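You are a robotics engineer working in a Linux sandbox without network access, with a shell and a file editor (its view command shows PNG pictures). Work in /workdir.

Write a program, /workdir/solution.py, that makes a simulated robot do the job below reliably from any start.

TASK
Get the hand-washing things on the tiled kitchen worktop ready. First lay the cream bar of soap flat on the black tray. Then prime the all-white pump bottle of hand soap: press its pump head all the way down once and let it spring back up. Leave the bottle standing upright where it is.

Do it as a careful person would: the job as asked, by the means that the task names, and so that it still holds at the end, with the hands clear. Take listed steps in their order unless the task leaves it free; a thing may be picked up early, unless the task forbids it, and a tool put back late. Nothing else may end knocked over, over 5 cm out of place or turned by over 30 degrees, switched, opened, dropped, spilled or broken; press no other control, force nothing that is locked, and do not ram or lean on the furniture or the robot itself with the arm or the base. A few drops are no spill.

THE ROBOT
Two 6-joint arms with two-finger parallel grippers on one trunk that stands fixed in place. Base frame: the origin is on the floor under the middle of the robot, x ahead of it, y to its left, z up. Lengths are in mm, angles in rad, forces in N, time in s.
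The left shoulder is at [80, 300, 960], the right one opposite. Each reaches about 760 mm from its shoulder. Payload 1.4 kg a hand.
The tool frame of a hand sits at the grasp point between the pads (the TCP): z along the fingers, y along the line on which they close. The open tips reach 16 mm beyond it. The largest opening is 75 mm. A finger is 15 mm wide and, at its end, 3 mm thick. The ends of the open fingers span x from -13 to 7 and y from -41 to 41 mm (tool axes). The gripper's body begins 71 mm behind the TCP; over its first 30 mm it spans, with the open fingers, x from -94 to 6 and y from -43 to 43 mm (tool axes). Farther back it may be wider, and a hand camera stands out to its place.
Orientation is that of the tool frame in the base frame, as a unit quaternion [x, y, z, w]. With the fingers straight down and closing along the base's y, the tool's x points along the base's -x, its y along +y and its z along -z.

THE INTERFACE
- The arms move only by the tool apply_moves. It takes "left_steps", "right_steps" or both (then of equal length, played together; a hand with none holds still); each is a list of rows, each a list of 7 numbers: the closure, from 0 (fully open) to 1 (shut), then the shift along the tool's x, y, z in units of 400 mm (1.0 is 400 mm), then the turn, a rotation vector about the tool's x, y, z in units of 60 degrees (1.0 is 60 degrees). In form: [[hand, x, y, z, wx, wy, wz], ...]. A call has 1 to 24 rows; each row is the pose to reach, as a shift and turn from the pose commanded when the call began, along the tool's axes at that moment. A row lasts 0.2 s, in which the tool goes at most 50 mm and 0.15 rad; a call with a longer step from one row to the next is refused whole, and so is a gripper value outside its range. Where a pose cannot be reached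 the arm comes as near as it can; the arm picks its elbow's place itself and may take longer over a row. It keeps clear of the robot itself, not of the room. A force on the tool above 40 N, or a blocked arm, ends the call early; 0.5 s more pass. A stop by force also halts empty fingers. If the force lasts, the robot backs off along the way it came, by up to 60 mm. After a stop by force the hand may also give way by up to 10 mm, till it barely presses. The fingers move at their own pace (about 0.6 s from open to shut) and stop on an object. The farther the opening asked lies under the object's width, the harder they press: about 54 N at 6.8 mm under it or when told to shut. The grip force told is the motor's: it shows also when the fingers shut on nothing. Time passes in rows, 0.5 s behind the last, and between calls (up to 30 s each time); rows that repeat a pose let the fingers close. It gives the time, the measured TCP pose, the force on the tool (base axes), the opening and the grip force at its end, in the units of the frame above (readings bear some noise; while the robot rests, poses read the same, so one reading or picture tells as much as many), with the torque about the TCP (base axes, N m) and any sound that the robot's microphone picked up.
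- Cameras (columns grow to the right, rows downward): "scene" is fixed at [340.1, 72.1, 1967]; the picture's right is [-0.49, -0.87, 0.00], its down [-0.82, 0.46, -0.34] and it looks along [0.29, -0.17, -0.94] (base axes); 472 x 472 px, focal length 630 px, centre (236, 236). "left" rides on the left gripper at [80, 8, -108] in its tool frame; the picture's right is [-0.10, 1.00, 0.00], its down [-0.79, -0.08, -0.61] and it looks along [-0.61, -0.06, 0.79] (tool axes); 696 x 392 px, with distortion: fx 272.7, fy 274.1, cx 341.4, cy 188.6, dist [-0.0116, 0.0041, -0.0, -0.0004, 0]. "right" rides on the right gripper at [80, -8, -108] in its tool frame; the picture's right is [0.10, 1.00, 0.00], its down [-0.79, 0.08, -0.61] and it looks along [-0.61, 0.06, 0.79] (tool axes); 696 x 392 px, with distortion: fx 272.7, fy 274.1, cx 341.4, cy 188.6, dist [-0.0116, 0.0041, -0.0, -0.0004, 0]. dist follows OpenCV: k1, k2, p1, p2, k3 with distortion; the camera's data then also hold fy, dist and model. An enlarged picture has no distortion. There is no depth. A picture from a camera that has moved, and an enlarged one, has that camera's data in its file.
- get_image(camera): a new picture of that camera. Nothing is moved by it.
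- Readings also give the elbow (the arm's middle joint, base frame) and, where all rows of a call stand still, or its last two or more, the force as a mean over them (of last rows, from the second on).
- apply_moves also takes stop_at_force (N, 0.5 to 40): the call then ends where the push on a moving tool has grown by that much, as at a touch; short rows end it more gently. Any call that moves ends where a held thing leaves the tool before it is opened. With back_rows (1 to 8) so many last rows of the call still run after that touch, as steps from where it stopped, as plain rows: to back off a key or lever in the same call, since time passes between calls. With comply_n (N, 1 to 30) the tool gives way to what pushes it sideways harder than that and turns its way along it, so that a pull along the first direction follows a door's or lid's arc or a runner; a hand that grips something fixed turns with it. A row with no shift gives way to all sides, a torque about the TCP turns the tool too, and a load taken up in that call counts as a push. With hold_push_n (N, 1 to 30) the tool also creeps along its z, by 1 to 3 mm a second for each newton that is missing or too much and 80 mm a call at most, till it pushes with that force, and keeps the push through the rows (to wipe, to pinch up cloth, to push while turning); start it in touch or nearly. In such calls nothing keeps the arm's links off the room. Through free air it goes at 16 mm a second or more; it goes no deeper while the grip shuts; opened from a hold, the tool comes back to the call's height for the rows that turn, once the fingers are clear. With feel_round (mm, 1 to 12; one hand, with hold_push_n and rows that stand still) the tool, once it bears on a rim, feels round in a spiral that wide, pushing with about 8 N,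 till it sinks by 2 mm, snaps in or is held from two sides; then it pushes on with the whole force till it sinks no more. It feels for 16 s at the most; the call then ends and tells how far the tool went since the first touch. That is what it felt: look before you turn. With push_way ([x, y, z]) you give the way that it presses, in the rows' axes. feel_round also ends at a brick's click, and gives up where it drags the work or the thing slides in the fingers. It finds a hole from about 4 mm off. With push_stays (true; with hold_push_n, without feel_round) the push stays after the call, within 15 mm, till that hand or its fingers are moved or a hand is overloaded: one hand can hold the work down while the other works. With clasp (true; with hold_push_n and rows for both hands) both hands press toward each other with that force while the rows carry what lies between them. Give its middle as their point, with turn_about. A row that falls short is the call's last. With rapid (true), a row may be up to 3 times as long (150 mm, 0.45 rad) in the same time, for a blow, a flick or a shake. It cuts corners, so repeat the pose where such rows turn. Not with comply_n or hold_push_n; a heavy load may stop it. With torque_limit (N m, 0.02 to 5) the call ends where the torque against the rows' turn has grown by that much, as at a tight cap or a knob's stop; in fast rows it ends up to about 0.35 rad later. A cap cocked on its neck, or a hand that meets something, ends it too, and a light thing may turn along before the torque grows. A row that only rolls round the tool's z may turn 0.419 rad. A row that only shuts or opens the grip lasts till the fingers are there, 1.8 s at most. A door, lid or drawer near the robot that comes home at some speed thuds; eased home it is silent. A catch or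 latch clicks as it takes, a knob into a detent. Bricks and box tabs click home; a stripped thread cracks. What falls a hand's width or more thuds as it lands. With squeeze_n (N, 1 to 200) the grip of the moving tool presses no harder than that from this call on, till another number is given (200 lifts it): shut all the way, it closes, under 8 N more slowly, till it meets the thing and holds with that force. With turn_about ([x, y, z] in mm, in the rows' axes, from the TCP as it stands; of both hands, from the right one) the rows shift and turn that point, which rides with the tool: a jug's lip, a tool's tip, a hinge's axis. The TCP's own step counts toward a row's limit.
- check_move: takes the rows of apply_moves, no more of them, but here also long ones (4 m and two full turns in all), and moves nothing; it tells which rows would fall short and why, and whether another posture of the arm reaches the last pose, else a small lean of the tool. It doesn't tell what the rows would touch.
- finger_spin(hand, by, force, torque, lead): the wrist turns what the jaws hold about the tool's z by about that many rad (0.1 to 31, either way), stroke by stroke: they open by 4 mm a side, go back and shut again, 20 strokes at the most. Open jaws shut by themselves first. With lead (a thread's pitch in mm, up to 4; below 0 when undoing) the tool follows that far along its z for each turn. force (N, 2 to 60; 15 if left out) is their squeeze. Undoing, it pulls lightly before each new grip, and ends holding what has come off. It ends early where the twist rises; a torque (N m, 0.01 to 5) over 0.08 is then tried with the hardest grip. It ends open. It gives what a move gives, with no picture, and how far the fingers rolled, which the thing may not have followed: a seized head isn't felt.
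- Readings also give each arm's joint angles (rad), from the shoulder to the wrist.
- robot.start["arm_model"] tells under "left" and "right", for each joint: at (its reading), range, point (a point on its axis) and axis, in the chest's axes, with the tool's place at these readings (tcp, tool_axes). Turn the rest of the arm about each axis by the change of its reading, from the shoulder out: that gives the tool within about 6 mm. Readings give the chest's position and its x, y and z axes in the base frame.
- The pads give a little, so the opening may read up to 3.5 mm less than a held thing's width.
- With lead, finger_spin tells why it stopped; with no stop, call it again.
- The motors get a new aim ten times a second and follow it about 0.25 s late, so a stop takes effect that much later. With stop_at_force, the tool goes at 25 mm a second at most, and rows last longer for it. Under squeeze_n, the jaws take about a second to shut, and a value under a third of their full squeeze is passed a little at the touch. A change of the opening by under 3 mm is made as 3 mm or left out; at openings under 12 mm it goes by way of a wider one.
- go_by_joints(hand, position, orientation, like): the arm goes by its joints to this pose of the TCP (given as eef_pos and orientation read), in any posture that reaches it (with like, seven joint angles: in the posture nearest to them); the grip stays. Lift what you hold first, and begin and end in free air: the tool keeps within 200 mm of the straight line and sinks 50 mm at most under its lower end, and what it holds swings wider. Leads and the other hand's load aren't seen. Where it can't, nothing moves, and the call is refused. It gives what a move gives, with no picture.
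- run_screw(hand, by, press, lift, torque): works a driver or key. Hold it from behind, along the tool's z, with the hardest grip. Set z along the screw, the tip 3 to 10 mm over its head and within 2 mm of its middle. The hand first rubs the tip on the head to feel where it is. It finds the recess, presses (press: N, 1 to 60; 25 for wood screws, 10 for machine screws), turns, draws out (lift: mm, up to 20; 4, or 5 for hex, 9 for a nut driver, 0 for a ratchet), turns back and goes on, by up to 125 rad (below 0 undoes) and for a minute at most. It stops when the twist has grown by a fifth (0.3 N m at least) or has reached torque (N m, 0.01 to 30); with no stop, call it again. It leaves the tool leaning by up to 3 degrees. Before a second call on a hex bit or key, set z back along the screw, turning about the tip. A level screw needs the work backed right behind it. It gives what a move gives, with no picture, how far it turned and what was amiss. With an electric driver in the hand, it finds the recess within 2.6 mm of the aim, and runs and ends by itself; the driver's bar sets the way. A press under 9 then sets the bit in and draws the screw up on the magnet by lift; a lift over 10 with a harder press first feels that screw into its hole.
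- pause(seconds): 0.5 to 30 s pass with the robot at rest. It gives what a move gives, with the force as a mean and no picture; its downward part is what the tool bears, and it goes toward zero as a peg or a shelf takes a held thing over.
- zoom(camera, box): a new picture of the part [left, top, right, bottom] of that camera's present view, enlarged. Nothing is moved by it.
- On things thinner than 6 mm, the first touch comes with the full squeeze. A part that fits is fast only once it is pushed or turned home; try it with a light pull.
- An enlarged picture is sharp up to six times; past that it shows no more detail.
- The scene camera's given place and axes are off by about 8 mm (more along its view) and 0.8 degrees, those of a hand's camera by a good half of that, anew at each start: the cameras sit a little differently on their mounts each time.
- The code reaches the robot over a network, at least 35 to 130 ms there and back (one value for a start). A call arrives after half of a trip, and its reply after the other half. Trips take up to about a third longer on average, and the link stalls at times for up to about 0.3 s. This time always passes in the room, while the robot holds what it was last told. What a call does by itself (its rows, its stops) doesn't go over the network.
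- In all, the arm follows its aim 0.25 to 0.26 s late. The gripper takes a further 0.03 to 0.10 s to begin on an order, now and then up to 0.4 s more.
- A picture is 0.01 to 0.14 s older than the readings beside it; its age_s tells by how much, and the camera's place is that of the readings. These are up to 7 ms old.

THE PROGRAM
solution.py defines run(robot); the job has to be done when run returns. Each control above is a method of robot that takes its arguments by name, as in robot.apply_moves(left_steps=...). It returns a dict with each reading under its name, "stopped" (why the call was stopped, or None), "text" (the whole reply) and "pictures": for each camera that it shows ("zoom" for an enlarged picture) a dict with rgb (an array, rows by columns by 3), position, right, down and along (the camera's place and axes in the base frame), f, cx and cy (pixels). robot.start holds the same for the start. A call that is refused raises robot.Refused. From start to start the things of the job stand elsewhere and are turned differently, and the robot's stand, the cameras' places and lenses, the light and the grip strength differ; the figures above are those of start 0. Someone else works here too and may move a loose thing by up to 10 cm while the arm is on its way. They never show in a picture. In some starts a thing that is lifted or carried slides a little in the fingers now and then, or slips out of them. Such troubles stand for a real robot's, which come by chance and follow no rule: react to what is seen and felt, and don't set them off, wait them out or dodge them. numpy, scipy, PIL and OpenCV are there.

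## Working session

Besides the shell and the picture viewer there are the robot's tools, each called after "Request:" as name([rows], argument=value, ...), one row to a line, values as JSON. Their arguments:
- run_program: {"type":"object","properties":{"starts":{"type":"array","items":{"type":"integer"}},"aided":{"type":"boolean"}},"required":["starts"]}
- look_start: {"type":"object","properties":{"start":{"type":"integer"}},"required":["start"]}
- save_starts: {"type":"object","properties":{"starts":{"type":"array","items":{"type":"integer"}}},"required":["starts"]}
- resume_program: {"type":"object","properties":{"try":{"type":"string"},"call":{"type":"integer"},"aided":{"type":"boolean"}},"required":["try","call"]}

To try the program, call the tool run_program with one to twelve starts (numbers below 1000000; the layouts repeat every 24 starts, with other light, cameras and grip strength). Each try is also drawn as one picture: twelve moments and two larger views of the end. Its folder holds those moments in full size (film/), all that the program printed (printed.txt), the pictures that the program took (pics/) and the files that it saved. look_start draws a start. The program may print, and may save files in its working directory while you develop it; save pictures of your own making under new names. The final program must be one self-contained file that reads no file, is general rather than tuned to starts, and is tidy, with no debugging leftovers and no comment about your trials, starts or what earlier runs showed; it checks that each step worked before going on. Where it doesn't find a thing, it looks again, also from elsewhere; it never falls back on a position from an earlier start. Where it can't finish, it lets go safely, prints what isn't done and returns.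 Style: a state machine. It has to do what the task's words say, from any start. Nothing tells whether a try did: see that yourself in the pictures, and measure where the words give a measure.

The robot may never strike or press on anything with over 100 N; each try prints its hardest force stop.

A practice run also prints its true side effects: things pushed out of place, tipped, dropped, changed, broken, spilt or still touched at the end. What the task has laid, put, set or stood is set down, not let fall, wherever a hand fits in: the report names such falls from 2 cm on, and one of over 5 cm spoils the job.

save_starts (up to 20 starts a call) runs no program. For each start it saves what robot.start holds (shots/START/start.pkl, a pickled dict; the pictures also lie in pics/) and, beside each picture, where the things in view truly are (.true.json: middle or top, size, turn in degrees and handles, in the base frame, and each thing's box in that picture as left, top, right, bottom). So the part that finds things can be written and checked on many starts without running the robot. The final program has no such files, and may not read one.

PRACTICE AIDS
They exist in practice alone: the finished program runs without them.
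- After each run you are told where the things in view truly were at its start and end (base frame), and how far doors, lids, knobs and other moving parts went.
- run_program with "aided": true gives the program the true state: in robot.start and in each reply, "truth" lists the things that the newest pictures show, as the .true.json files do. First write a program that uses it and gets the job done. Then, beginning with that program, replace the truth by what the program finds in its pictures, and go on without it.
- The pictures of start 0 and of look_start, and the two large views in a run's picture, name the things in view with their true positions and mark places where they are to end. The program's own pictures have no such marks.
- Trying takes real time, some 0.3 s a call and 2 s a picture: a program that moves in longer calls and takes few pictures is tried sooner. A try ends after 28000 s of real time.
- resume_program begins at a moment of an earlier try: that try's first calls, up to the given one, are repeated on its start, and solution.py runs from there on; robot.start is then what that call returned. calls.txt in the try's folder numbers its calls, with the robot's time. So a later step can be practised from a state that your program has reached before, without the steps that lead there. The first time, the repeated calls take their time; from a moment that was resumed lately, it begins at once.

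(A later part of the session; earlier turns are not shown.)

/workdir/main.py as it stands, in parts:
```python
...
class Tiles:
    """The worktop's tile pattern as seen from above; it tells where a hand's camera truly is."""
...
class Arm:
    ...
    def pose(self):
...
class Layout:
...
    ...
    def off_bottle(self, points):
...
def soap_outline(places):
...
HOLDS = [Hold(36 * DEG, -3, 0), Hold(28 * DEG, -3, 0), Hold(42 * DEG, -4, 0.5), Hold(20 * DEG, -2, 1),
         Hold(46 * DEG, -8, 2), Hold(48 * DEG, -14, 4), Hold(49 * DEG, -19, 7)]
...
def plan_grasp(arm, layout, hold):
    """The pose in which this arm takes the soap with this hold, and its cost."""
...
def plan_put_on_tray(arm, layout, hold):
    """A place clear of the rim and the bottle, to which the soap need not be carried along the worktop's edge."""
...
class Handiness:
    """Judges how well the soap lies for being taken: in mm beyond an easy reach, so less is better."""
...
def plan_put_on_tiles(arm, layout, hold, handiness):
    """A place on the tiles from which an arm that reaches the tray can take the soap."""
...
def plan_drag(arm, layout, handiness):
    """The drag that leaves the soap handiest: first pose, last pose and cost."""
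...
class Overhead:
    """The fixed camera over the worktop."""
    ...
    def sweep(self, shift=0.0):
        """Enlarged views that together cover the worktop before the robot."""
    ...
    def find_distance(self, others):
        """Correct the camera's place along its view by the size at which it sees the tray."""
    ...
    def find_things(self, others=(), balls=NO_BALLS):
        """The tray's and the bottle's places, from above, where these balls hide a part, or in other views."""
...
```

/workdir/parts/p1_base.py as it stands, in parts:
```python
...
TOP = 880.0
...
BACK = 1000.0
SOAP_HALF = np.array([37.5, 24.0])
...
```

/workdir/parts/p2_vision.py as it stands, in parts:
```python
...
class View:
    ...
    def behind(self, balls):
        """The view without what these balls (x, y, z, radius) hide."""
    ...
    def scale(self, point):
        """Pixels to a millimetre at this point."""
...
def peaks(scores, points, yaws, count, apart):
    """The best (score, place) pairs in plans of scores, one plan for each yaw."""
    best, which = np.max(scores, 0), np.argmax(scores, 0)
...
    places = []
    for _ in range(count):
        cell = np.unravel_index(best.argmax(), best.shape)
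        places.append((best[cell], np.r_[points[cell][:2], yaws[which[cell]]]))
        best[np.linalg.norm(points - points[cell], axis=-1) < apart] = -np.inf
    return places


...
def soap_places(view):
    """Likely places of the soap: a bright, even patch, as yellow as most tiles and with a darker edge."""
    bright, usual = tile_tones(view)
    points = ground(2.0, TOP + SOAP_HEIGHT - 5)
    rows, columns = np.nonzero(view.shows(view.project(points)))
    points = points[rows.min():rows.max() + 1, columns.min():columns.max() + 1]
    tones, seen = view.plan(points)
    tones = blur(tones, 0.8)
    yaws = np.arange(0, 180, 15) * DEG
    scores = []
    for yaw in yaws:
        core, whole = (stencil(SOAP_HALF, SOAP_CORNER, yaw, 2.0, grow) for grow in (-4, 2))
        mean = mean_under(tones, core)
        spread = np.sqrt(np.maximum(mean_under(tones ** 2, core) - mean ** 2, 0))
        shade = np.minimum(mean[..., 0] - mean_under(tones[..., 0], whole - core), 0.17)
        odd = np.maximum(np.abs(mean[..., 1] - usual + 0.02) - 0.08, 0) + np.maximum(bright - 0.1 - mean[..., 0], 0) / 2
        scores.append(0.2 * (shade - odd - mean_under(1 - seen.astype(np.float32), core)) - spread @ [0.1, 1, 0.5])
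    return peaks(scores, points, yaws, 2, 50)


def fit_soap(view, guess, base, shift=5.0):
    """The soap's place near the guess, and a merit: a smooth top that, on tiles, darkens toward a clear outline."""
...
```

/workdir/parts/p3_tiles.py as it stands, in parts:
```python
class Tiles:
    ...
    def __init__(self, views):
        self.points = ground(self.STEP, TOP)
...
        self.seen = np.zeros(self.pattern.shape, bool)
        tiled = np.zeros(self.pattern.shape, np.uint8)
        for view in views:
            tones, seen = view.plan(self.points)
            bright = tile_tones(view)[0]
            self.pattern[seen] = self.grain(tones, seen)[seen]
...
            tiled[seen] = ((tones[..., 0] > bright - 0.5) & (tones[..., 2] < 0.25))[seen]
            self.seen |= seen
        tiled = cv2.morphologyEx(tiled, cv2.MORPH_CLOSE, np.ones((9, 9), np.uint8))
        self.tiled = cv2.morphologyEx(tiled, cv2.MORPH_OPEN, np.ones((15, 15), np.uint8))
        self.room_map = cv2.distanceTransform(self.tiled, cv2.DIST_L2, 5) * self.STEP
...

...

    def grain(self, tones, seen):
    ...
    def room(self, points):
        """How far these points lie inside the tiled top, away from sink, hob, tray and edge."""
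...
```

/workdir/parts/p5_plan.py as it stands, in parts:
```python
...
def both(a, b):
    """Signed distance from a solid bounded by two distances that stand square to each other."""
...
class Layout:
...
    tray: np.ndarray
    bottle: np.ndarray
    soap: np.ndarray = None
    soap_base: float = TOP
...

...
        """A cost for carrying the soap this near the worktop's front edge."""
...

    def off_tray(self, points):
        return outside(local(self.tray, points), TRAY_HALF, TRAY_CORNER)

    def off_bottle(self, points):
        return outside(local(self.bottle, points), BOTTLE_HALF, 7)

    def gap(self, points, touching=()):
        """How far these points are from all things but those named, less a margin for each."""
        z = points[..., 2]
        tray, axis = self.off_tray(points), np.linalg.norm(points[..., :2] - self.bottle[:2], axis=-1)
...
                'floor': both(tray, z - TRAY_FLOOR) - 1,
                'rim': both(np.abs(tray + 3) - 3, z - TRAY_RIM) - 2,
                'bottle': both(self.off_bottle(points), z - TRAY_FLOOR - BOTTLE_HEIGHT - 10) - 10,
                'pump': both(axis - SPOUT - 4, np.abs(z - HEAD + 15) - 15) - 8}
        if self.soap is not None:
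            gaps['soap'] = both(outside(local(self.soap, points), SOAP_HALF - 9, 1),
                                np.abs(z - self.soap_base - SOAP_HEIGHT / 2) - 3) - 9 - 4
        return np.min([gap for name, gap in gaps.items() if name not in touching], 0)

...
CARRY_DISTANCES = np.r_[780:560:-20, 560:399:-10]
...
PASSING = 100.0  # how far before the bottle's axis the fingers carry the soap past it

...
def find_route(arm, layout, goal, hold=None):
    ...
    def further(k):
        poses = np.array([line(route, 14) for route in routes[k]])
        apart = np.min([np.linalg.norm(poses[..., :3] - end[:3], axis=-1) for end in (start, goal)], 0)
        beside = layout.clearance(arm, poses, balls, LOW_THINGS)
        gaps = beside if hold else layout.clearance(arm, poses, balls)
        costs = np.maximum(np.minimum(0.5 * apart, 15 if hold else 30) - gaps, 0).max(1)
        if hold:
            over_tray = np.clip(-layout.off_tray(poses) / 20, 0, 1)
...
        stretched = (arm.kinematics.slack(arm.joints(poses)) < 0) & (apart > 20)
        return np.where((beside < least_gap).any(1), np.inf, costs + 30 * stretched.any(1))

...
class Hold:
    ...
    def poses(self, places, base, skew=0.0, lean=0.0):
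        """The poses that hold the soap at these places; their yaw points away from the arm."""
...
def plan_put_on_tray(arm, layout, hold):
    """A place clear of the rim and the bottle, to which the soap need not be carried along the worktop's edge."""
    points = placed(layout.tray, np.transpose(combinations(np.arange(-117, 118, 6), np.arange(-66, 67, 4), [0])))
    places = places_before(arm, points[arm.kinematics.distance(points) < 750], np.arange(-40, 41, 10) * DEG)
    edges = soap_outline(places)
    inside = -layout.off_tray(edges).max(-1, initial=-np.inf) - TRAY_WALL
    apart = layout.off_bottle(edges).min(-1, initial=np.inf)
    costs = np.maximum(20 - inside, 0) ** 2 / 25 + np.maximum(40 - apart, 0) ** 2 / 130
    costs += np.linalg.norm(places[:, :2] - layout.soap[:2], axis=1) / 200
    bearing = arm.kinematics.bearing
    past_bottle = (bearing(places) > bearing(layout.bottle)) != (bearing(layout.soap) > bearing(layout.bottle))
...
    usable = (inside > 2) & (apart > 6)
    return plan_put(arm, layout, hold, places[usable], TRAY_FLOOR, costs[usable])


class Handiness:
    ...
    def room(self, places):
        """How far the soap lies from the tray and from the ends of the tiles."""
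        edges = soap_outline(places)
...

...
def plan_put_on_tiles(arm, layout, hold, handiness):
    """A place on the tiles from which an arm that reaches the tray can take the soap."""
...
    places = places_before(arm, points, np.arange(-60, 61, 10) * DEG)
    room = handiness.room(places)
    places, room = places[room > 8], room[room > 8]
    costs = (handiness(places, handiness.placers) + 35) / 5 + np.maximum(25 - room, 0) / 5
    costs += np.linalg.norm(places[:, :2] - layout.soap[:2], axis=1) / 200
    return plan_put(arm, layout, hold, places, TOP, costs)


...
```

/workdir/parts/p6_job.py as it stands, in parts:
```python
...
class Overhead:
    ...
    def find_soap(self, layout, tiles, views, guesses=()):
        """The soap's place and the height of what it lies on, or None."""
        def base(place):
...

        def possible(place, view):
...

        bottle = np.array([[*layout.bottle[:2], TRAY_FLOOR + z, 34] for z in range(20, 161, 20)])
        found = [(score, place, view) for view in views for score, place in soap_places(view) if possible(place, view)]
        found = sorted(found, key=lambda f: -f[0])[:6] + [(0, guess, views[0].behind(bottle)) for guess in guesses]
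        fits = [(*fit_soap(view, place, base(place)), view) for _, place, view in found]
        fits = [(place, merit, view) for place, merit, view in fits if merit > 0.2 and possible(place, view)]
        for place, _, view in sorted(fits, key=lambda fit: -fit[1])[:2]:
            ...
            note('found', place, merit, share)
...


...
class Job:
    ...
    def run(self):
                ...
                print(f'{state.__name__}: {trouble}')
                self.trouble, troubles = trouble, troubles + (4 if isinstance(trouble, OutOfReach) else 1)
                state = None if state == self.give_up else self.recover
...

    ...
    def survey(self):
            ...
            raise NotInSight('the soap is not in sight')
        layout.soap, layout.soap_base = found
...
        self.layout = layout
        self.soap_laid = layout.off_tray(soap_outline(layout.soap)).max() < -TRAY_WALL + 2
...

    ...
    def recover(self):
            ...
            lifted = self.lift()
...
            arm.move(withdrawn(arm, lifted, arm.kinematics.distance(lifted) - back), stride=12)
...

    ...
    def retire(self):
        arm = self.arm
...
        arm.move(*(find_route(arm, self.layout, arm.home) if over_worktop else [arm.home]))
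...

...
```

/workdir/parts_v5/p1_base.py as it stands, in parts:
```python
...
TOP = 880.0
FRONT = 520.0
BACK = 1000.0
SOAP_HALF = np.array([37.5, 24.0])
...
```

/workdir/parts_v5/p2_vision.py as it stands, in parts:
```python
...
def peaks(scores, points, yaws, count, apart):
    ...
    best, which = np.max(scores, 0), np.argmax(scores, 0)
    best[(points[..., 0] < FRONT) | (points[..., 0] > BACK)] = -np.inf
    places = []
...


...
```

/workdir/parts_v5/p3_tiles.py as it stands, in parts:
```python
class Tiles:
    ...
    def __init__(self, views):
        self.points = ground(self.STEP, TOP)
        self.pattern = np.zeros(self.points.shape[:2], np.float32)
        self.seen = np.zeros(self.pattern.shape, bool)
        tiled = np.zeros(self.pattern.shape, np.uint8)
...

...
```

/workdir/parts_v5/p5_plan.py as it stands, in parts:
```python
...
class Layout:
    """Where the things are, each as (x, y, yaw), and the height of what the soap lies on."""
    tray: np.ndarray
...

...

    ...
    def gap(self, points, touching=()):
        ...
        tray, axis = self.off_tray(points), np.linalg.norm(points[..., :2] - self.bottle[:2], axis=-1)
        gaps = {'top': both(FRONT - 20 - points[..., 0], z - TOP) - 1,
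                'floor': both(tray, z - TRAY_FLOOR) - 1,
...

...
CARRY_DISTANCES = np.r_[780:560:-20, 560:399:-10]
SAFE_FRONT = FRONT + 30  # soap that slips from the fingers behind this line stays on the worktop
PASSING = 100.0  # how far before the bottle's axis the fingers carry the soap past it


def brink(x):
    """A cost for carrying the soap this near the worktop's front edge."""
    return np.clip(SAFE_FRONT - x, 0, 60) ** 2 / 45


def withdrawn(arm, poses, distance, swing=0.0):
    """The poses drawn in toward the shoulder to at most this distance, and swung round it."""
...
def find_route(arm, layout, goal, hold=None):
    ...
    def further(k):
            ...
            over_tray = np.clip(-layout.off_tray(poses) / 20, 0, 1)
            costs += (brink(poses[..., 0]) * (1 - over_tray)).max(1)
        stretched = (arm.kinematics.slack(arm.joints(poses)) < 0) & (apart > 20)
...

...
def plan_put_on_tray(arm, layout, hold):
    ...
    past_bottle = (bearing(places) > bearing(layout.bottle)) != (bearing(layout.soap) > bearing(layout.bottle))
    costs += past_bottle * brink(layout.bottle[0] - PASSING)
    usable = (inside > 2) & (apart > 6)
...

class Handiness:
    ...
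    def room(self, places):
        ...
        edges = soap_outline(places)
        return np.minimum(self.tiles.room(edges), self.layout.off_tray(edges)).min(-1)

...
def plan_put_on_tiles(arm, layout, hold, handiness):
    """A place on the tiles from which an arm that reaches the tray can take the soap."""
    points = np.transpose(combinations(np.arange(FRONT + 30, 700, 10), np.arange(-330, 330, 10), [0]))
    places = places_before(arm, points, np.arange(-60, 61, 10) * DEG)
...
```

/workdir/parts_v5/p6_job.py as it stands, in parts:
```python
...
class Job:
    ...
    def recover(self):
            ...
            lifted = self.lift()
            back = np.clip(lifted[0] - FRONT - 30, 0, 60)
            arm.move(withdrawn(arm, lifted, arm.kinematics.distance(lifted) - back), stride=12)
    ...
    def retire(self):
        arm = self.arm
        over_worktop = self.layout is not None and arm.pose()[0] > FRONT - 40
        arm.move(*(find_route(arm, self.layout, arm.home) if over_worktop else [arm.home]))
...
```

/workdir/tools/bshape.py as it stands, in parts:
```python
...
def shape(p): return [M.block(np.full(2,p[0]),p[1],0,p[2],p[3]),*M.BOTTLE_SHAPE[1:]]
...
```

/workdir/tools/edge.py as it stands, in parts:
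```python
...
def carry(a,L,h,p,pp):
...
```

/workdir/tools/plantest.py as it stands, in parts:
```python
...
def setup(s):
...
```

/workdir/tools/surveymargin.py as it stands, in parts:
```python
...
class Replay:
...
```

```bash
cd /workdir && cp -r parts parts_v5 && python3 - <<'E'
import re
def sub(f,a,b):
    s=open(f).read(); assert s.count(a)==1,(f,a,s.count(a)); open(f,'w').write(s.replace(a,b))
sub('parts/p1_base.py',"FRONT = 520.0\n","FRONT = 523.0  # about where the tiles begin, behind a wooden trim\n")
sub('parts/p2_vision.py',"(points[..., 0] < FRONT) |","(points[..., 0] < FRONT - 35) |")
sub('parts/p3_tiles.py',"""        self.pattern = np.zeros(self.points.shape[:2], np.float32)
""","""        self.pattern, redness = np.zeros((2, *self.points.shape[:2]), np.float32)
""")
sub('parts/p3_tiles.py',"""            tiled[seen] = ((tones""","""            redness[seen] = tones[seen, 2]
            tiled[seen] = ((tones""")
sub('parts/p3_tiles.py',"""cv2.DIST_L2, 5) * self.STEP
""","""cv2.DIST_L2, 5) * self.STEP
        self.front = self.find_front(redness)

    def find_front(self, redness):
        \"\"\"The x at which the reddish trim along the worktop's front gives way to the tiles.\"\"\"
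        steps = np.clip(redness[:-4] - redness[4:], 0, 0.2) * self.seen[:-4] * self.tiled[4:]
        x = self.points[2:-2, 0, 0]
        return x[np.argmax(steps.sum(1) - ((x - FRONT) / 25) ** 4)]
""")
f='parts/p5_plan.py'
sub(f,'''"""Where the things are, each as (x, y, yaw), and the height of what the soap lies on."""''','''"""Where the things are, each as (x, y, yaw), the height of what the soap lies on, and where the tiles begin."""''')
sub(f,"""    soap_base: float = TOP

""","""    soap_base: float = TOP
    front: float = FRONT

    def brink(self, x):
        \"\"\"A cost for carrying the soap this near the worktop's front edge.\"\"\"
        return np.clip(self.front + SAFE_INSET - x, 0, 60) ** 2 / 45

""")
sub(f,"both(FRONT - 20 - points[..., 0], z - TOP)","both(self.front - 23 - points[..., 0], z - TOP)")
sub(f,"""SAFE_FRONT = FRONT + 30  # soap that slips from the fingers behind this line stays on the worktop
""","""SAFE_INSET = 30.0  # soap that slips from the fingers this far inside the tiles stays on the worktop
""")
sub(f,'''def brink(x):
    """A cost for carrying the soap this near the worktop's front edge."""
    return np.clip(SAFE_FRONT - x, 0, 60) ** 2 / 45


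''','')
sub(f,"(brink(poses[..., 0])","(layout.brink(poses[..., 0])")
sub(f,"past_bottle * brink(","past_bottle * layout.brink(")
sub(f,"""        return np.minimum(self.tiles.room(edges), self.layout.off_tray(edges)).min(-1)""",
"""        gaps = self.tiles.room(edges), self.layout.off_tray(edges), edges[..., 0] - self.layout.front
        return np.min(gaps, 0).min(-1)""")
sub(f,"np.arange(FRONT + 30, 700, 10), np.arange(-330, 330, 10)","layout.front + np.arange(30, 180, 10), np.arange(-330, 330, 10)")
f='parts/p6_job.py'
sub(f,"""        layout.soap, layout.soap_base = found
""","""        layout.soap, layout.soap_base = found
        layout.front = self.tiles.front
""")
sub(f,"lifted[0] - FRONT - 30","lifted[0] - self.layout.front - SAFE_INSET")
sub(f,"arm.pose()[0] > FRONT - 40","arm.pose()[0] > self.layout.front - 43")
E
sh build.sh && cd tools && python3 edge.py | cut -c1-200
```

```text
0: | l relay minx 593 near 0| r tray c2.2 [593.  10.]->[ 688. -300.] in 19 ap 98 z890 len 343 minx 593 near 0 gap 20
1: | l relay minx 548 near 0| r tray c12.1 [583.   0.]->[701. -49.] in 12 ap 59 z890 len 128 minx 583 near 0 gap 9
2: | r tray c10.6 [627.  86.]->[ 647. -156.] in 21 ap 100 z890 len 243 minx 627 near 0 gap 42
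3: | l relay minx 583 near 0| r tray c1.1 [583.   0.]->[ 636. -117.] in 22 ap 92 z890 len 128 minx 583 near 0 gap 41
4: | r tray c9.0 [648.  49.]->[619. -95.] in 20 ap 100 z890 len 147 minx 630 near 0 gap 42
5: | l tray c5.9 [551. 111.]->[ 547. -151.] in 17 ap 96 z890 len 274 minx 551 near 0 gap 38
6: | drag| l relay minx 583 near 0| r tray c21.3 [583.  30.]->[ 542. -121.] in 12 ap 7 z890 len 157 minx 552 near 0 gap -4
7: | l tray c8.2 [662. 118.]->[669. -13.] in 17 ap 84 z890 len 132 minx 662 near 0 gap 73
8: | drag| drag| l tray c6.4 [562. 145.]->[ 535. -154.] in 17 ap 78 z890 len 310 minx 563 near 0 gap 68
9: | drag| r tray c7.9 [619.  13.]->[ 608. -292.] in 20 ap 40 z890 len 410 minx 545 near 0 gap 10
10: | drag| l relay minx 583 near 0| r tray c2.3 [583.   0.]->[ 661. -349.] in 22 ap 56 z890 len 464 minx 554 near 0 gap 9
11: | l relay minx 593 near 0| r tray c1.4 [593.  30.]->[ 591. -158.] in 20 ap 43 z890 len 188 minx 591 near 0 gap 31
12: | drag| r tray c6.5 [566.  55.]->[ 676. -230.] in 24 ap 41 z890 len 425 minx 553 near 0 gap 8
13: | drag| l tray c27.3 [591. 151.]->[588. -67.] in 6 ap 8 z890 len 219 minx 579 near 0 gap -3
14: | drag| drag| r tray c7.5 [568. 125.]->[627. -41.] in 22 ap 69 z890 len 175 minx 570 near 0 gap 58
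15: | l relay minx 583 near 0| r tray c6.2 [583.   0.]->[ 722. -221.] in 18 ap 48 z890 len 296 minx 583 near 0 gap 10
16: | l relay minx 583 near 0| r tray c3.5 [583.   0.]->[ 703. -284.] in 20 ap 40 z890 len 332 minx 583 near 0 gap 12
17: | l relay minx 577 near 0| r tray c25.9 [593.  10.]->[ 694. -195.] in 10 ap 8 z890 len 246 minx 593 near 0 gap -3
18: | l relay minx 593 near 0| r tray c20.8 [593. -70.]->[ 557. -228.] in 12 ap 8 z890 len 162 minx 567 near 0 gap -3
19: | l tray c21.3 [681. 184.]->[601.   1.] in 12 ap 9 z890 len 198 minx 617 near 0 gap -2
20: | drag| drag| r tray c5.5 [566. 105.]->[620.   0.] in 22 ap 74 z890 len 118 minx 567 near 0 gap 63
21: | l relay minx 583 near 0| r tray c8.2 [583.   0.]->[ 696. -149.] in 17 ap 76 z890 len 187 minx 583 near 0 gap 21
22: | l relay minx 593 near 0| r tray c19.9 [593.  10.]->[ 743. -120.] in 10 ap 30 z895 len 199 minx 593 near 0 gap 19
23: | drag| r tray c1.2 [574.  35.]->[ 595. -109.] in 23 ap 58 z890 len 146 minx 574 near 0 gap 47
total near 0.0
```

```bash
cd /workdir/tools && cat > edgemc.py <<'E'
from edge import *
cv2.setNumThreads(1)
def job(arg):
    s,k=arg; arms,tiles,L=setup(s); rng=np.random.default_rng(100*s+k)
    for a in arms:
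        o=np.r_[rng.normal(0,8),rng.normal(0,8),0]; a.base_offset=(lambda o=o:o)
    H=None
    for _ in range(50):
        r,t=rng.uniform(0,100)*(k%2),rng.uniform(0,7); p=L.soap+[r*np.cos(t),r*np.sin(t),0]; e=soap_outline(p)
        if tiles.room(e).min()>3 and L.off_tray(e).min()>3 and e[:,0].min()>525: L.soap=p; break
    out=f'{s}.{k} {L.soap[:2]}: '; tot=0
    for it in range(9):
        try: H=Handiness(arms,L,tiles)
        except Trouble as e: out+=str(e); break
        def deliver(a,h):
            if a in H.placers:
                pp,pl,c=plan_put_on_tray(a,L,h)
                if pp is not None: return pp,pl,c
            pp,pl,c=plan_put_on_tiles(a,L,h,H); return pp,pl,c+100
        G=sorted([(c+c2,a.hand,a,h,p,pp,pl) for a in arms for h in HOLDS for p,c in [plan_grasp(a,L,h)] if p is not None for pp,pl,c2 in [deliver(a,h)] if pp is not None],key=lambda x:x[0])
        if G:
            c,_,a,h,p,pp,pl=G[0]; txt,n=carry(a,L,h,p,pp); tot+=n; e=soap_outline(pl)
            if L.off_tray(pl)<0:
                out+=f'| {a.hand[0]} tray c{c:.1f} ->{pl[:2]} in {-L.off_tray(e).max()-6:.0f} ap {L.off_bottle(e).min():.0f} z{pp[2]:.0f} {txt}'; break
            out+=f'| {a.hand[0]} relay {pl[:2]} near {n:.0f}'; L.soap=pl; continue
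        f,l,c,a=min([(*plan_drag(a,L,H),a) for a in arms],key=lambda x:x[2])
        if f is None: out+='| NO DRAG'; break
        L.soap=L.soap+np.r_[(l-f)[:2]*0.95,0]; out+='| drag'
    return out,tot
if __name__=='__main__':
    with Pool(2) as p:
        for o,t in p.imap(job,[(int(s),k) for s in sys.argv[2:] for k in range(int(sys.argv[1]))]): print(o,flush=True)
E
time python3 edgemc.py 10 19 6 13 21 18 9 | cut -c1-190
```

```text
19.0 [681. 184.]: | l tray c23.4 ->[601.   1.] in 12 ap 9 z890 len 220 minx 617 near 0 gap -2
19.1 [678. 171.]: | l tray c21.3 ->[601.   1.] in 12 ap 9 z890 len 192 minx 617 near 0 gap -2
19.2 [681. 184.]: | l tray c23.4 ->[601.   1.] in 12 ap 9 z890 len 215 minx 617 near 0 gap -2
19.3 [753. 132.]: | drag| l tray c20.2 ->[601.   1.] in 12 ap 9 z890 len 134 minx 601 near 0 gap -2
19.4 [681. 184.]: | l tray c21.3 ->[601.   1.] in 12 ap 9 z890 len 198 minx 617 near 0 gap -2
19.5 [652. 124.]: | l tray c21.0 ->[601.   1.] in 12 ap 9 z890 len 145 minx 617 near 0 gap -2
19.6 [681. 184.]: | l tray c22.7 ->[601.   1.] in 12 ap 9 z890 len 227 minx 617 near 0 gap -2
19.7 [675. 110.]: | l tray c25.0 ->[601.   1.] in 12 ap 9 z890 len 131 minx 617 near 0 gap -2
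19.8 [681. 184.]: | l tray c21.3 ->[601.   1.] in 12 ap 9 z890 len 240 minx 613 near 0 gap -2
19.9 [724. 145.]: | drag| l tray c20.2 ->[601.   1.] in 12 ap 9 z890 len 134 minx 593 near 0 gap -2
6.0 [663.   4.]: | drag| l relay [583.  30.] near 0| r tray c21.3 ->[ 542. -121.] in 12 ap 7 z890 len 165 minx 554 near 0 gap -4
6.1 [722.   5.]: | drag| l tray c24.8 ->[ 536. -121.] in 7 ap 6 z890 len 210 minx 550 near 0 gap -4
6.2 [663.   4.]: | l tray c32.1 ->[ 536. -121.] in 7 ap 6 z890 len 220 minx 559 near 0 gap -5
6.3 [663.   4.]: | drag| l relay [583.  30.] near 0| r tray c21.3 ->[ 542. -121.] in 12 ap 7 z890 len 161 minx 553 near 0 gap -4
6.4 [663.   4.]: | drag| l relay [583.  30.] near 0| r tray c21.3 ->[ 542. -121.] in 12 ap 7 z890 len 159 minx 552 near 0 gap -4
6.5 [650.  31.]: | l tray c25.8 ->[ 536. -121.] in 7 ap 6 z890 len 197 minx 560 near 0 gap -4
6.6 [663.   4.]: | drag| l relay [583.  30.] near 0| r tray c21.3 ->[ 542. -121.] in 12 ap 7 z890 len 156 minx 552 near 0 gap -4
6.7 [643.  22.]: | l relay [593.  10.] near 0| r tray c21.2 ->[ 542. -121.] in 12 ap 7 z890 len 158 minx 553 near 0 gap -4
6.8 [663.   4.]: | drag| l relay [583.  30.] near 0| r tray c21.3 ->[ 542. -121.] in 12 ap 7 z890 len 176 minx 555 near 0 gap -4
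6.9 [745.   6.]: | drag| l tray c24.8 ->[ 536. -121.] in 7 ap 6 z890 len 144 minx 553 near 0 gap -4
13.0 [658.  71.]: | drag| l tray c26.5 ->[588. -67.] in 6 ap 8 z890 len 218 minx 583 near 0 gap -3
13.1 [670.  71.]: | drag| l tray c25.7 ->[588. -67.] in 6 ap 8 z890 len 239 minx 589 near 0 gap -3
13.2 [658.  71.]: | drag| r tray c21.0 ->[594. -67.] in 13 ap 7 z890 len 115 minx 580 near 0 gap -4
13.3 [630.  20.]: | drag| r tray c21.4 ->[594. -67.] in 13 ap 7 z890 len 200 minx 573 near 0 gap -4
13.4 [658.  71.]: | drag| l tray c27.0 ->[588. -67.] in 6 ap 8 z890 len 222 minx 582 near 0 gap -3
13.5 [647. 103.]: | drag| r tray c21.0 ->[594. -67.] in 13 ap 7 z890 len 125 minx 582 near 0 gap -4
13.6 [658.  71.]: | drag| r tray c21.0 ->[594. -67.] in 13 ap 7 z890 len 118 minx 576 near 0 gap -4
13.7 [691.  39.]: | drag| l relay [583.  40.] near 0| r tray c21.0 ->[594. -67.] in 13 ap 7 z890 len 117 minx 583 near 0 gap -4
13.8 [658.  71.]: | drag| r tray c21.0 ->[594. -67.] in 13 ap 7 z890 len 113 minx 583 near 0 gap -4
13.9 [655. 149.]: | l tray c26.2 ->[588. -67.] in 6 ap 8 z890 len 255 minx 590 near 0 gap -3
21.0 [626. 120.]: | l relay [593.  10.] near 0| r tray c8.5 ->[ 690. -151.] in 17 ap 71 z890 len 204 minx 593 near 0 gap 16
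21.1 [600.  99.]: | l relay [583.  10.] near 0| r tray c5.7 ->[ 679. -156.] in 16 ap 63 z890 len 197 minx 583 near 0 gap 13
21.2 [626. 120.]: | l relay [583.   0.] near 0| r tray c6.6 ->[ 679. -156.] in 16 ap 63 z890 len 186 minx 583 near 0 gap 13
21.3 [623.  85.]: | l relay [593. -10.] near 0| r tray c8.1 ->[ 696. -149.] in 17 ap 76 z890 len 185 minx 591 near 0 gap 21
21.4 [626. 120.]: | l relay [593. -10.] near 0| r tray c8.1 ->[ 696. -149.] in 17 ap 76 z890 len 207 minx 586 near 0 gap 21
21.5 [591. 146.]: | l relay [593. -10.] near 0| r tray c8.1 ->[ 696. -149.] in 17 ap 76 z890 len 195 minx 589 near 0 gap 21
21.6 [626. 120.]: | l relay [593.  10.] near 0| r tray c7.4 ->[ 690. -151.] in 17 ap 71 z890 len 192 minx 589 near 0 gap 18
21.7 [617. 136.]: | l relay [593. -10.] near 0| r tray c6.6 ->[ 679. -156.] in 16 ap 63 z890 len 177 minx 586 near 0 gap 13
21.8 [626. 120.]: | l relay [593. -10.] near 0| r tray c8.1 ->[ 696. -149.] in 17 ap 76 z890 len 181 minx 590 near 0 gap 21
21.9 [591. 169.]: | l relay [583.   0.] near 0| r tray c7.9 ->[ 681. -160.] in 20 ap 62 z890 len 199 minx 578 near 0 gap 10
18.0 [627. -74.]: | l relay [603. -70.] near 0| r tray c20.8 ->[ 557. -228.] in 12 ap 8 z890 len 184 minx 567 near 0 gap -3
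18.1 [639. -65.]: | l relay [603. -60.] near 0| r tray c20.9 ->[ 557. -228.] in 12 ap 8 z890 len 179 minx 565 near 0 gap -3
18.2 [627. -74.]: | l relay [603. -70.] near 0| r tray c20.8 ->[ 557. -228.] in 12 ap 8 z890 len 189 minx 565 near 0 gap -3
18.3 [623. -90.]: | l relay [603. -70.] near 0| r tray c20.8 ->[ 557. -228.] in 12 ap 8 z890 len 209 minx 567 near 0 gap -3
18.4 [627. -74.]: | l relay [613. -60.] near 0| r tray c20.9 ->[ 557. -228.] in 12 ap 8 z890 len 198 minx 565 near 0 gap -3
18.5 [639. -92.]: | drag| l relay [593. -20.] near 0| r tray c21.1 ->[ 557. -228.] in 12 ap 8 z890 len 237 minx 565 near 0 gap -3
18.6 [627. -74.]: | l relay [603. -70.] near 0| r tray c20.8 ->[ 557. -228.] in 12 ap 8 z890 len 189 minx 567 near 0 gap -3
18.7 [635. -78.]: | l relay [603. -70.] near 0| r tray c20.8 ->[ 557. -228.] in 12 ap 8 z890 len 210 minx 568 near 0 gap -3
18.8 [627. -74.]: | l relay [603. -70.] near 0| r tray c20.8 ->[ 557. -228.] in 12 ap 8 z890 len 173 minx 566 near 0 gap -3
18.9 [642. -48.]: | l relay [603. -30.] near 0| r tray c21.0 ->[ 557. -228.] in 12 ap 8 z890 len 221 minx 563 near 0 gap -3
9.0 [769. -13.]: | drag| r tray c7.9 ->[ 608. -292.] in 20 ap 40 z890 len 410 minx 545 near 0 gap 10
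9.1 [790.  42.]: | drag| drag| r tray c3.5 ->[ 608. -298.] in 20 ap 43 z890 len 398 minx 542 near 282 gap 7
9.2 [769. -13.]: | drag| r tray c7.9 ->[ 608. -292.] in 20 ap 40 z890 len 409 minx 545 near 0 gap 10
9.3 [754.  79.]: | drag| r tray c8.5 ->[ 612. -292.] in 24 ap 40 z890 len 418 minx 545 near 0 gap 8
9.4 [769. -13.]: | drag| r tray c7.9 ->[ 608. -292.] in 20 ap 40 z890 len 416 minx 545 near 0 gap 10
9.5 [774.  -2.]: | drag| r tray c9.2 ->[ 612. -292.] in 24 ap 40 z890 len 428 minx 545 near 0 gap 8
9.6 [769. -13.]: | drag| r tray c7.9 ->[ 608. -292.] in 20 ap 40 z890 len 425 minx 545 near 0 gap 10
9.7 [708.  42.]: | drag| r tray c4.4 ->[ 608. -298.] in 20 ap 43 z890 len 426 minx 542 near 316 gap 9
9.8 [769. -13.]: | drag| r tray c5.0 ->[ 608. -298.] in 20 ap 43 z890 len 437 minx 542 near 285 gap 8
9.9 [789. -13.]: | NO DRAG
real	2m56.137s
user	5m39.187s
sys	0m5.909s
```

```bash
cd /workdir/tools && time python3 surveymargin.py 082 093 095 097
```

```text
('/workdir/runs/093_start12005', "NotInSight('no upright bottle is in sight')")
47
bottle true median 0.99 worst [0.85 0.95 0.96 0.96 0.96] ['12008', '9621', '12003', '14401', '9618']
bottle false median 0.47 worst [0.57 0.56 0.56 0.55 0.55] ['16823', '14403', '9621', '14401', '16821']
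soap rank median 0.00 worst [5. 2. 2. 2. 1.] ['16821', '12000', '12006', '12004', '16812']
soap coarse true median 0.70 worst [0.56 0.58 0.61 0.63 0.63] ['12011', '14405', '16821', '16823', '12000']
soap coarse false median 0.03 worst [0.34 0.3  0.22 0.16 0.15] ['9618', '16818', '14411', '9622', '9616']
soap final median 0.73 worst [0.58 0.59 0.61 0.62 0.63] ['16816', '9617', '14405', '12009', '12011']
correction median -7.56 worst [17.28 13.47 11.85  6.5   3.95] ['12010', '9620', '9613', '16823', '14409']
soap margin [0.32 0.38 0.42 0.49 0.49] ['9618', '16818', '12011', '12000', '14411']
real	1m53.072s
user	3m32.141s
sys	0m2.665s
```

```bash
cd /workdir/tools && cat > rank.py <<'E'
from surveymargin import *
for d in sys.argv[1:]:
    d=glob.glob(f'/workdir/runs/09[357]_start{d}')[0]
    O=Overhead(Replay(d+'/pics/')); O.find_distance([]); L=Layout(*O.find_things()); views=O.sweep(); T=Tiles(views)
    cand=sorted([(s,p,i) for i,v in enumerate(views) for s,p in soap_places(v) if v.scale(np.r_[p[:2],TOP])>0.8 and (L.off_tray(p)<10 or T.room(p[None])[0]>0) and L.off_bottle(p)>20],key=lambda c:-c[0])
    print(d,'front',T.front)
    for s,p,i in cand:
        t=__import__('time').time(); q,m=fit_soap(views[i],p,TOP); print('  %.4f'%s,p,i,'%.2f'%m,'%.2fs'%(__import__('time').time()-t))
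E
python3 rank.py 16821 12000 12006
```

```text
/workdir/runs/097_start16821 front 514.5
  -0.0197 [534.   202.     1.57] 2 -0.06 0.04s
  -0.0215 [ 714.   -318.      1.83] 3 -0.06 0.04s
  -0.0215 [ 714.   -318.      1.83] 0 -0.06 0.04s
  -0.0320 [ 814. -184.    0.] 3 -0.07 0.05s
  -0.0326 [ 814. -184.    0.] 4 -0.16 0.04s
  -0.0366 [618.   126.     2.09] 5 0.61 0.04s
  -0.0374 [618.   126.     2.09] 2 0.60 0.04s
  -0.0394 [970.   -54.     1.57] 4 -0.27 0.04s
  -0.0537 [590.    -6.     2.88] 1 -0.32 0.04s
  -0.0543 [532.   -36.     1.57] 1 -0.45 0.04s
  -0.0650 [792.   166.     2.62] 5 -0.58 0.04s
/workdir/runs/093_start12000 front 522.0
  -0.0044 [ 722.   -380.      1.31] 0 0.06 0.05s
  -0.0056 [ 722.   -378.      1.57] 3 0.15 0.04s
  -0.0091 [652.    82.     2.09] 1 0.63 0.04s
  -0.0294 [652.    84.     2.09] 2 0.63 0.04s
  -0.0366 [974.   -50.     1.57] 4 -0.12 0.05s
  -0.0397 [534.   198.     1.57] 2 -0.17 0.04s
  -0.0490 [906.   186.     1.57] 5 -0.72 0.04s
  -0.0526 [894.  94.   0.] 5 -0.06 0.04s
/workdir/runs/093_start12006 front 523.5
  -0.0002 [ 726.   -330.      1.57] 3 0.06 0.06s
  -0.0004 [ 726.   -330.      1.57] 0 0.06 0.05s
  -0.0007 [662.    -2.     2.09] 5 0.68 0.05s
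  -0.0007 [662.    -2.     2.09] 1 0.69 0.04s
  -0.0013 [662.    -2.     2.09] 4 0.70 0.04s
  -0.0019 [662.    -2.     2.09] 2 0.69 0.04s
  -0.0233 [ 738.   -418.      1.57] 3 -0.12 0.05s
  -0.0422 [ 816.   -166.      2.88] 4 -0.27 0.05s
  -0.0501 [546.   -42.     1.57] 1 -0.40 0.04s
  -0.0519 [600.   -16.     2.88] 2 -0.35 0.04s
  -0.0526 [610.   -18.     2.09] 5 -0.26 0.05s
```

```bash
cd /workdir && python3 - <<'E'
def sub(f,a,b):
    s=open(f).read(); assert s.count(a)==1,(f,a,s.count(a)); open(f,'w').write(s.replace(a,b))
sub('parts/p6_job.py',"""        found = [(score, place, view) for view in views for score, place in soap_places(view) if possible(place, view)]
        found = sorted(found, key=lambda f: -f[0])[:6] + [(0, guess, views[0].behind(bottle)) for guess in guesses]
        fits = [(*fit_soap(view, place, base(place)), view) for _, place, view in found]
""","""        found = [(place, view) for view in views for _, place in soap_places(view) if possible(place, view)]
        found += [(guess, views[0].behind(bottle)) for guess in guesses]
        fits = [(*fit_soap(view, place, base(place)), view) for place, view in found]
""")
sub('parts/p2_vision.py',"return peaks(scores, points, yaws, 2, 50)","return peaks(scores, points, yaws, 3, 50)")
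sub('parts/p6_job.py',"troubles + (4 if isinstance(trouble, OutOfReach) else 1)","troubles + (3 if isinstance(trouble, (NotInSight, OutOfReach)) else 1)")
E
sh build.sh && python3 final.py >/tmp/final.out; cat /tmp/final.out; cp solution.py /tmp/v6_candidate.py; cp solution_v5.py solution.py; cd tools && time python3 surveymargin.py 082 093 095 097
```

```text
long lines [] total 1867
('/workdir/runs/093_start12005', "NotInSight('no upright bottle is in sight')")
47
bottle true median 0.99 worst [0.85 0.95 0.96 0.96 0.96] ['12008', '9621', '12003', '14401', '9618']
bottle false median 0.47 worst [0.57 0.56 0.56 0.55 0.55] ['16823', '14403', '9621', '14401', '16821']
soap rank median 0.00 worst [5. 2. 2. 2. 1.] ['16821', '12000', '12006', '12004', '16812']
soap coarse true median 0.70 worst [0.56 0.58 0.61 0.63 0.63] ['12011', '14405', '16821', '16823', '12000']
soap coarse false median 0.07 worst [0.47 0.34 0.33 0.32 0.3 ] ['12003', '9618', '14410', '12008', '16818']
soap final median 0.73 worst [0.58 0.59 0.61 0.62 0.63] ['16816', '9617', '14405', '12009', '12011']
correction median -7.56 worst [17.28 13.47 11.85  6.5   3.95] ['12010', '9620', '9613', '16823', '14409']
soap margin [0.23 0.32 0.38 0.42 0.44] ['12003', '9618', '16818', '12011', '14410']
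real	1m58.706s
user	3m44.478s
sys	0m2.869s
```

```bash
cd /workdir && sed -i 's/return peaks(scores, points, yaws, 3, 50)/return peaks(scores, points, yaws, 2, 50)/' parts/p2_vision.py && sh build.sh && cd tools && python3 surveymargin.py 082 093 095 097 | tail -6; cd /workdir && python3 final.py && cp solution.py solution_v6.py && diff solution_v5.py solution_v6.py; cp tools/sol_dev.py solution.py
```

```text
soap rank median 0.00 worst [5. 2. 2. 2. 1.] ['16821', '12000', '12006', '12004', '16812']
soap coarse true median 0.70 worst [0.56 0.58 0.61 0.63 0.63] ['12011', '14405', '16821', '16823', '12000']
soap coarse false median 0.04 worst [0.34 0.32 0.3  0.22 0.16] ['9618', '12008', '16818', '14411', '9622']
soap final median 0.73 worst [0.58 0.59 0.61 0.62 0.63] ['16816', '9617', '14405', '12009', '12011']
correction median -7.56 worst [17.28 13.47 11.85  6.5   3.95] ['12010', '9620', '9613', '16823', '14409']
soap margin [0.32 0.38 0.42 0.45 0.49] ['9618', '16818', '12011', '12008', '12000']
long lines [] total 1867
20c20
< FRONT = 520.0
---
> FRONT = 523.0  # about where the tiles begin, behind a wooden trim
331c331
<     best[(points[..., 0] < FRONT) | (points[..., 0] > BACK)] = -np.inf
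---
>     best[(points[..., 0] < FRONT - 35) | (points[..., 0] > BACK)] = -np.inf
600c600
<         self.pattern = np.zeros(self.points.shape[:2], np.float32)
---
>         self.pattern, redness = np.zeros((2, *self.points.shape[:2]), np.float32)
606a607
>             redness[seen] = tones[seen, 2]
611a613,619
>         self.front = self.find_front(redness)
> 
>     def find_front(self, redness):
>         """The x at which the reddish trim along the worktop's front gives way to the tiles."""
>         steps = np.clip(redness[:-4] - redness[4:], 0, 0.2) * self.seen[:-4] * self.tiled[4:]
>         x = self.points[2:-2, 0, 0]
>         return x[np.argmax(steps.sum(1) - ((x - FRONT) / 25) ** 4)]
978c986
<     """Where the things are, each as (x, y, yaw), and the height of what the soap lies on."""
---
>     """Where the things are, each as (x, y, yaw), the height of what the soap lies on, and where the tiles begin."""
982a991,995
>     front: float = FRONT
> 
>     def brink(self, x):
>         """A cost for carrying the soap this near the worktop's front edge."""
>         return np.clip(self.front + SAFE_INSET - x, 0, 60) ** 2 / 45
994c1007
<         gaps = {'top': both(FRONT - 20 - points[..., 0], z - TOP) - 1,
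---
>         gaps = {'top': both(self.front - 23 - points[..., 0], z - TOP) - 1,
1046c1059
< SAFE_FRONT = FRONT + 30  # soap that slips from the fingers behind this line stays on the worktop
---
> SAFE_INSET = 30.0  # soap that slips from the fingers this far inside the tiles stays on the worktop
1050,1054d1062
< def brink(x):
<     """A cost for carrying the soap this near the worktop's front edge."""
<     return np.clip(SAFE_FRONT - x, 0, 60) ** 2 / 45
< 
< 
1090c1098
<             costs += (brink(poses[..., 0]) * (1 - over_tray)).max(1)
---
>             costs += (layout.brink(poses[..., 0]) * (1 - over_tray)).max(1)
1211c1219
<     costs += past_bottle * brink(layout.bottle[0] - PASSING)
---
>     costs += past_bottle * layout.brink(layout.bottle[0] - PASSING)
1245c1253,1254
<         return np.minimum(self.tiles.room(edges), self.layout.off_tray(edges)).min(-1)
---
>         gaps = self.tiles.room(edges), self.layout.off_tray(edges), edges[..., 0] - self.layout.front
>         return np.min(gaps, 0).min(-1)
1256c1265
<     points = np.transpose(combinations(np.arange(FRONT + 30, 700, 10), np.arange(-330, 330, 10), [0]))
---
>     points = np.transpose(combinations(layout.front + np.arange(30, 180, 10), np.arange(-330, 330, 10), [0]))
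1451,1453c1460,1462
<         found = [(score, place, view) for view in views for score, place in soap_places(view) if possible(place, view)]
<         found = sorted(found, key=lambda f: -f[0])[:6] + [(0, guess, views[0].behind(bottle)) for guess in guesses]
<         fits = [(*fit_soap(view, place, base(place)), view) for _, place, view in found]
---
>         found = [(place, view) for view in views for _, place in soap_places(view) if possible(place, view)]
>         found += [(guess, views[0].behind(bottle)) for guess in guesses]
>         fits = [(*fit_soap(view, place, base(place)), view) for place, view in found]
1528c1537
<                 self.trouble, troubles = trouble, troubles + (4 if isinstance(trouble, OutOfReach) else 1)
---
>                 self.trouble, troubles = trouble, troubles + (3 if isinstance(trouble, (NotInSight, OutOfReach)) else 1)
1564a1574
>         layout.front = self.tiles.front
1741c1751
<             back = np.clip(lifted[0] - FRONT - 30, 0, 60)
---
>             back = np.clip(lifted[0] - self.layout.front - SAFE_INSET, 0, 60)
1814c1824
<         over_worktop = self.layout is not None and arm.pose()[0] > FRONT - 40
---
>         over_worktop = self.layout is not None and arm.pose()[0] > self.layout.front - 43
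```

Request:
run_program(starts=[16819,16812,16820], aided=true)

```text
start 16819: the program ran to its end; ended at 131 s after 127 calls; force stops 0; side effects: none; picture: runs/098_start16819/film.png
truly, at the start (base frame, mm): bar of soap middle [681.0, 184.0, 894.0], turned -147.0 degrees; tea tray top [659.0, -89.0, 886.0], turned 153.0 degrees; hand soap pump middle [622.0, -70.0, 1051.0], slid to -0.0 (shut 0.0, open 13.0); left burner knob middle [507.0, -430.0, 780.0], turned to -0.0 degrees (shut 0.0, open 150.0); rear burner knob middle [507.0, -430.0, 700.0], turned to -0.0 degrees (shut 0.0, open 150.0); hand soap bottle middle [615.0, -67.0, 958.0], turned 63.0 degrees; lacquer tray middle [659.0, -89.0, 890.0], turned 153.0 degrees; chopstick drawer middle [702.0, -61.0, 767.0], slid to 0.0 (shut 0.0, open 400.0); right sink cupboard door middle [523.0, 448.0, 505.0], turned to 0.0 degrees (shut 0.0, open 100.0)
truly, at the end (base frame, mm): bar of soap middle [604.0, 1.0, 898.0], turned 168.0 degrees; tea tray top [659.0, -89.0, 886.0], turned 153.0 degrees; hand soap pump middle [622.0, -70.0, 1051.0], slid to -0.0 (shut 0.0, open 13.0); left burner knob middle [507.0, -430.0, 780.0], turned to -0.0 degrees (shut 0.0, open 150.0); rear burner knob middle [507.0, -430.0, 700.0], turned to -0.0 degrees (shut 0.0, open 150.0); hand soap bottle middle [614.0, -67.0, 958.0], turned 63.0 degrees; lacquer tray middle [659.0, -89.0, 890.0], turned 153.0 degrees
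truly, parts that move: hand soap pump slides from 0 (shut) to 13 (open) mm: -0 at the start, -0 to 1.3 on the way, -0 at the end; left burner knob turns from 0 (shut) to 150 (open) degrees: -0 at the start, -0 to -0 on the way, -0 at the end; rear burner knob turns from 0 (shut) to 150 (open) degrees: -0 at the start, -0 to -0 on the way, -0 at the end; chopstick drawer slides from 0 (shut) to 400 (open) mm: 0 at the start, 0 to 0 on the way, 0 at the end; right sink cupboard door turns from 0 (shut) to 100 (open) degrees: 0 at the start, 0 to 0 on the way, 0 at the end; fish grill drawer slides from 0 (shut) to 320 (open) mm: 0 at the start, 0 to 0 on the way, 0 at the end

start 16812: the program ran to its end; ended at 179 s after 150 calls; force stops 0; side effects: none; picture: runs/098_start16812/film.png
truly, at the start (base frame, mm): bar of soap middle [632.0, 170.0, 892.0], turned 79.0 degrees; tea tray top [685.0, -177.0, 885.0], turned 114.0 degrees; hand soap pump middle [668.0, -139.0, 1050.0], slid to -0.0 (shut 0.0, open 13.0); left burner knob middle [507.0, -430.0, 780.0], turned to -0.0 degrees (shut 0.0, open 150.0); rear burner knob middle [507.0, -430.0, 700.0], turned to 0.0 degrees (shut 0.0, open 150.0); lacquer tray middle [685.0, -177.0, 889.0], turned 114.0 degrees; hand soap bottle middle [665.0, -131.0, 957.0], turned 24.0 degrees; chopstick drawer middle [702.0, -61.0, 767.0], slid to 0.0 (shut 0.0, open 400.0); right sink cupboard door middle [523.0, 448.0, 505.0], turned to 0.0 degrees (shut 0.0, open 100.0); fish grill drawer middle [602.0, -655.0, 704.0], slid to 0.0 (shut 0.0, open 320.0)
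truly, at the end (base frame, mm): bar of soap middle [677.0, -229.0, 897.0], turned 41.0 degrees; tea tray top [685.0, -177.0, 885.0], turned 114.0 degrees; hand soap pump middle [669.0, -139.0, 1050.0], slid to -0.0 (shut 0.0, open 13.0); left burner knob middle [507.0, -430.0, 780.0], turned to -0.0 degrees (shut 0.0, open 150.0); rear burner knob middle [507.0, -430.0, 700.0], turned to 0.0 degrees (shut 0.0, open 150.0); hand soap bottle middle [665.0, -131.0, 957.0], turned 24.0 degrees; lacquer tray middle [685.0, -177.0, 889.0], turned 114.0 degrees
truly, parts that move: hand soap pump slides from 0 (shut) to 13 (open) mm: -0 at the start, -0 to 1.6 on the way, -0 at the end; left burner knob turns from 0 (shut) to 150 (open) degrees: -0 at the start, -0 to -0 on the way, -0 at the end; rear burner knob turns from 0 (shut) to 150 (open) degrees: 0 at the start, 0 to 0 on the way, 0 at the end; chopstick drawer slides from 0 (shut) to 400 (open) mm: 0 at the start, 0 to 0 on the way, 0 at the end; right sink cupboard door turns from 0 (shut) to 100 (open) degrees: 0 at the start, 0 to 0 on the way, 0 at the end; fish grill drawer slides from 0 (shut) to 320 (open) mm: 0 at the start, 0 to 0 on the way, 0 at the end

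start 16820: the program ran to its end; ended at 201 s after 159 calls; force stops 0; side effects: none; picture: runs/098_start16820/film.png
truly, at the start (base frame, mm): bar of soap middle [691.0, 161.0, 892.0], turned 72.0 degrees; tea tray top [709.0, -28.0, 885.0], turned 12.0 degrees; hand soap pump middle [750.0, -19.0, 1050.0], slid to -0.0 (shut 0.0, open 13.0); left burner knob middle [507.0, -430.0, 780.0], turned to -0.0 degrees (shut 0.0, open 150.0); rear burner knob middle [507.0, -430.0, 700.0], turned to 0.0 degrees (shut 0.0, open 150.0); chopstick drawer middle [702.0, -61.0, 767.0], slid to 0.0 (shut 0.0, open 400.0); lacquer tray middle [709.0, -28.0, 889.0], turned 12.0 degrees; right sink cupboard door middle [523.0, 448.0, 505.0], turned to 0.0 degrees (shut 0.0, open 100.0); fish grill drawer middle [602.0, -655.0, 704.0], slid to 0.0 (shut 0.0, open 320.0)
truly, at the end (base frame, mm): bar of soap middle [623.0, 1.0, 897.0], turned 19.0 degrees; tea tray top [709.0, -28.0, 885.0], turned 12.0 degrees; hand soap pump middle [750.0, -19.0, 1050.0], slid to -0.0 (shut 0.0, open 13.0); left burner knob middle [507.0, -430.0, 780.0], turned to -0.0 degrees (shut 0.0, open 150.0); rear burner knob middle [507.0, -430.0, 700.0], turned to 0.0 degrees (shut 0.0, open 150.0)
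truly, parts that move: hand soap pump slides from 0 (shut) to 13 (open) mm: -0 at the start, -0 to 2.1 on the way, -0 at the end; left burner knob turns from 0 (shut) to 150 (open) degrees: -0 at the start, -0 to -0 on the way, -0 at the end; rear burner knob turns from 0 (shut) to 150 (open) degrees: 0 at the start, 0 to 0 on the way, 0 at the end; chopstick drawer slides from 0 (shut) to 400 (open) mm: 0 at the start, 0 to 0 on the way, 0 at the end; right sink cupboard door turns from 0 (shut) to 100 (open) degrees: 0 at the start, 0 to 0 on the way, 0 at the end; fish grill drawer slides from 0 (shut) to 320 (open) mm: 0 at the start, 0 to 0 on the way, 0 at the end
carry: the right arm stopped in row 8 (right hand): the held thing left the tool; the commanded pose is now the measured one
```

```bash
cd /workdir && cp solution_v6.py solution.py && md5sum solution.py && grep -n "^import\|^from" solution.py && grep -c "open(" solution.py; grep -n "TROUBLE\|STOP\|> drag\|> put\|pressed\|drift" runs/098_*/trace.txt | cut -c1-200
```

```text
8bfba330925eda0d6cb30927dd702e31  solution.py
6:import copy
7:import itertools
8:from dataclasses import dataclass, replace
10:import cv2
11:import numpy as np
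12:from scipy.optimize import least_squares, minimize
13:from scipy.spatial.transform import Rotation
0
runs/098_start16812/trace.txt:28:> drag 49 left  [[643.  209.6 900.5  22.6  62.   84. ]
runs/098_start16812/trace.txt:83:> put 103 right  [[ 644.3 -227.5  890.    37.5   46.     0. ]]
runs/098_start16812/trace.txt:112:    137 pressed [ 1.1  0.8 -0.6  0.3  0.5 -0.3] 25.0 None 23.12
runs/098_start16812/trace.txt:114:    138 drift [0.0, -0.4, -0.4]
runs/098_start16819/trace.txt:60:> put 78 left  [[604.7   5.3 890.  -18.1  53.    0. ]]
runs/098_start16819/trace.txt:91:    114 pressed [-0.2  0.6 -1.5 -0.2  0.3  0.1] 25.0 None 22.84
runs/098_start16819/trace.txt:93:    115 drift [0.0, 0.2, -0.1]
runs/098_start16820/trace.txt:20:> drag 41 left  [[731.6 149.6 899.9 -18.4  60.  -84. ]
runs/098_start16820/trace.txt:59:   STOP 83 stopped in row 8 (right hand): the held thing left the tool; the commanded pose is now the measured one
runs/098_start16820/trace.txt:60:  TROUBLE the right arm stopped in row 8 (right hand): the held thing left the tool; the commanded pose is now the measured one
runs/098_start16820/trace.txt:90:> put 114 right  [[614.3 -12.9 890.   17.3  46.    0. ]]
runs/098_start16820/trace.txt:119:    145 pressed [-1.4 -0.5  0.5 -0.  -0.3  0.1] 25.0 None 16.95
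runs/098_start16820/trace.txt:121:    146 drift [0.0, 0.8, -0.7]
```

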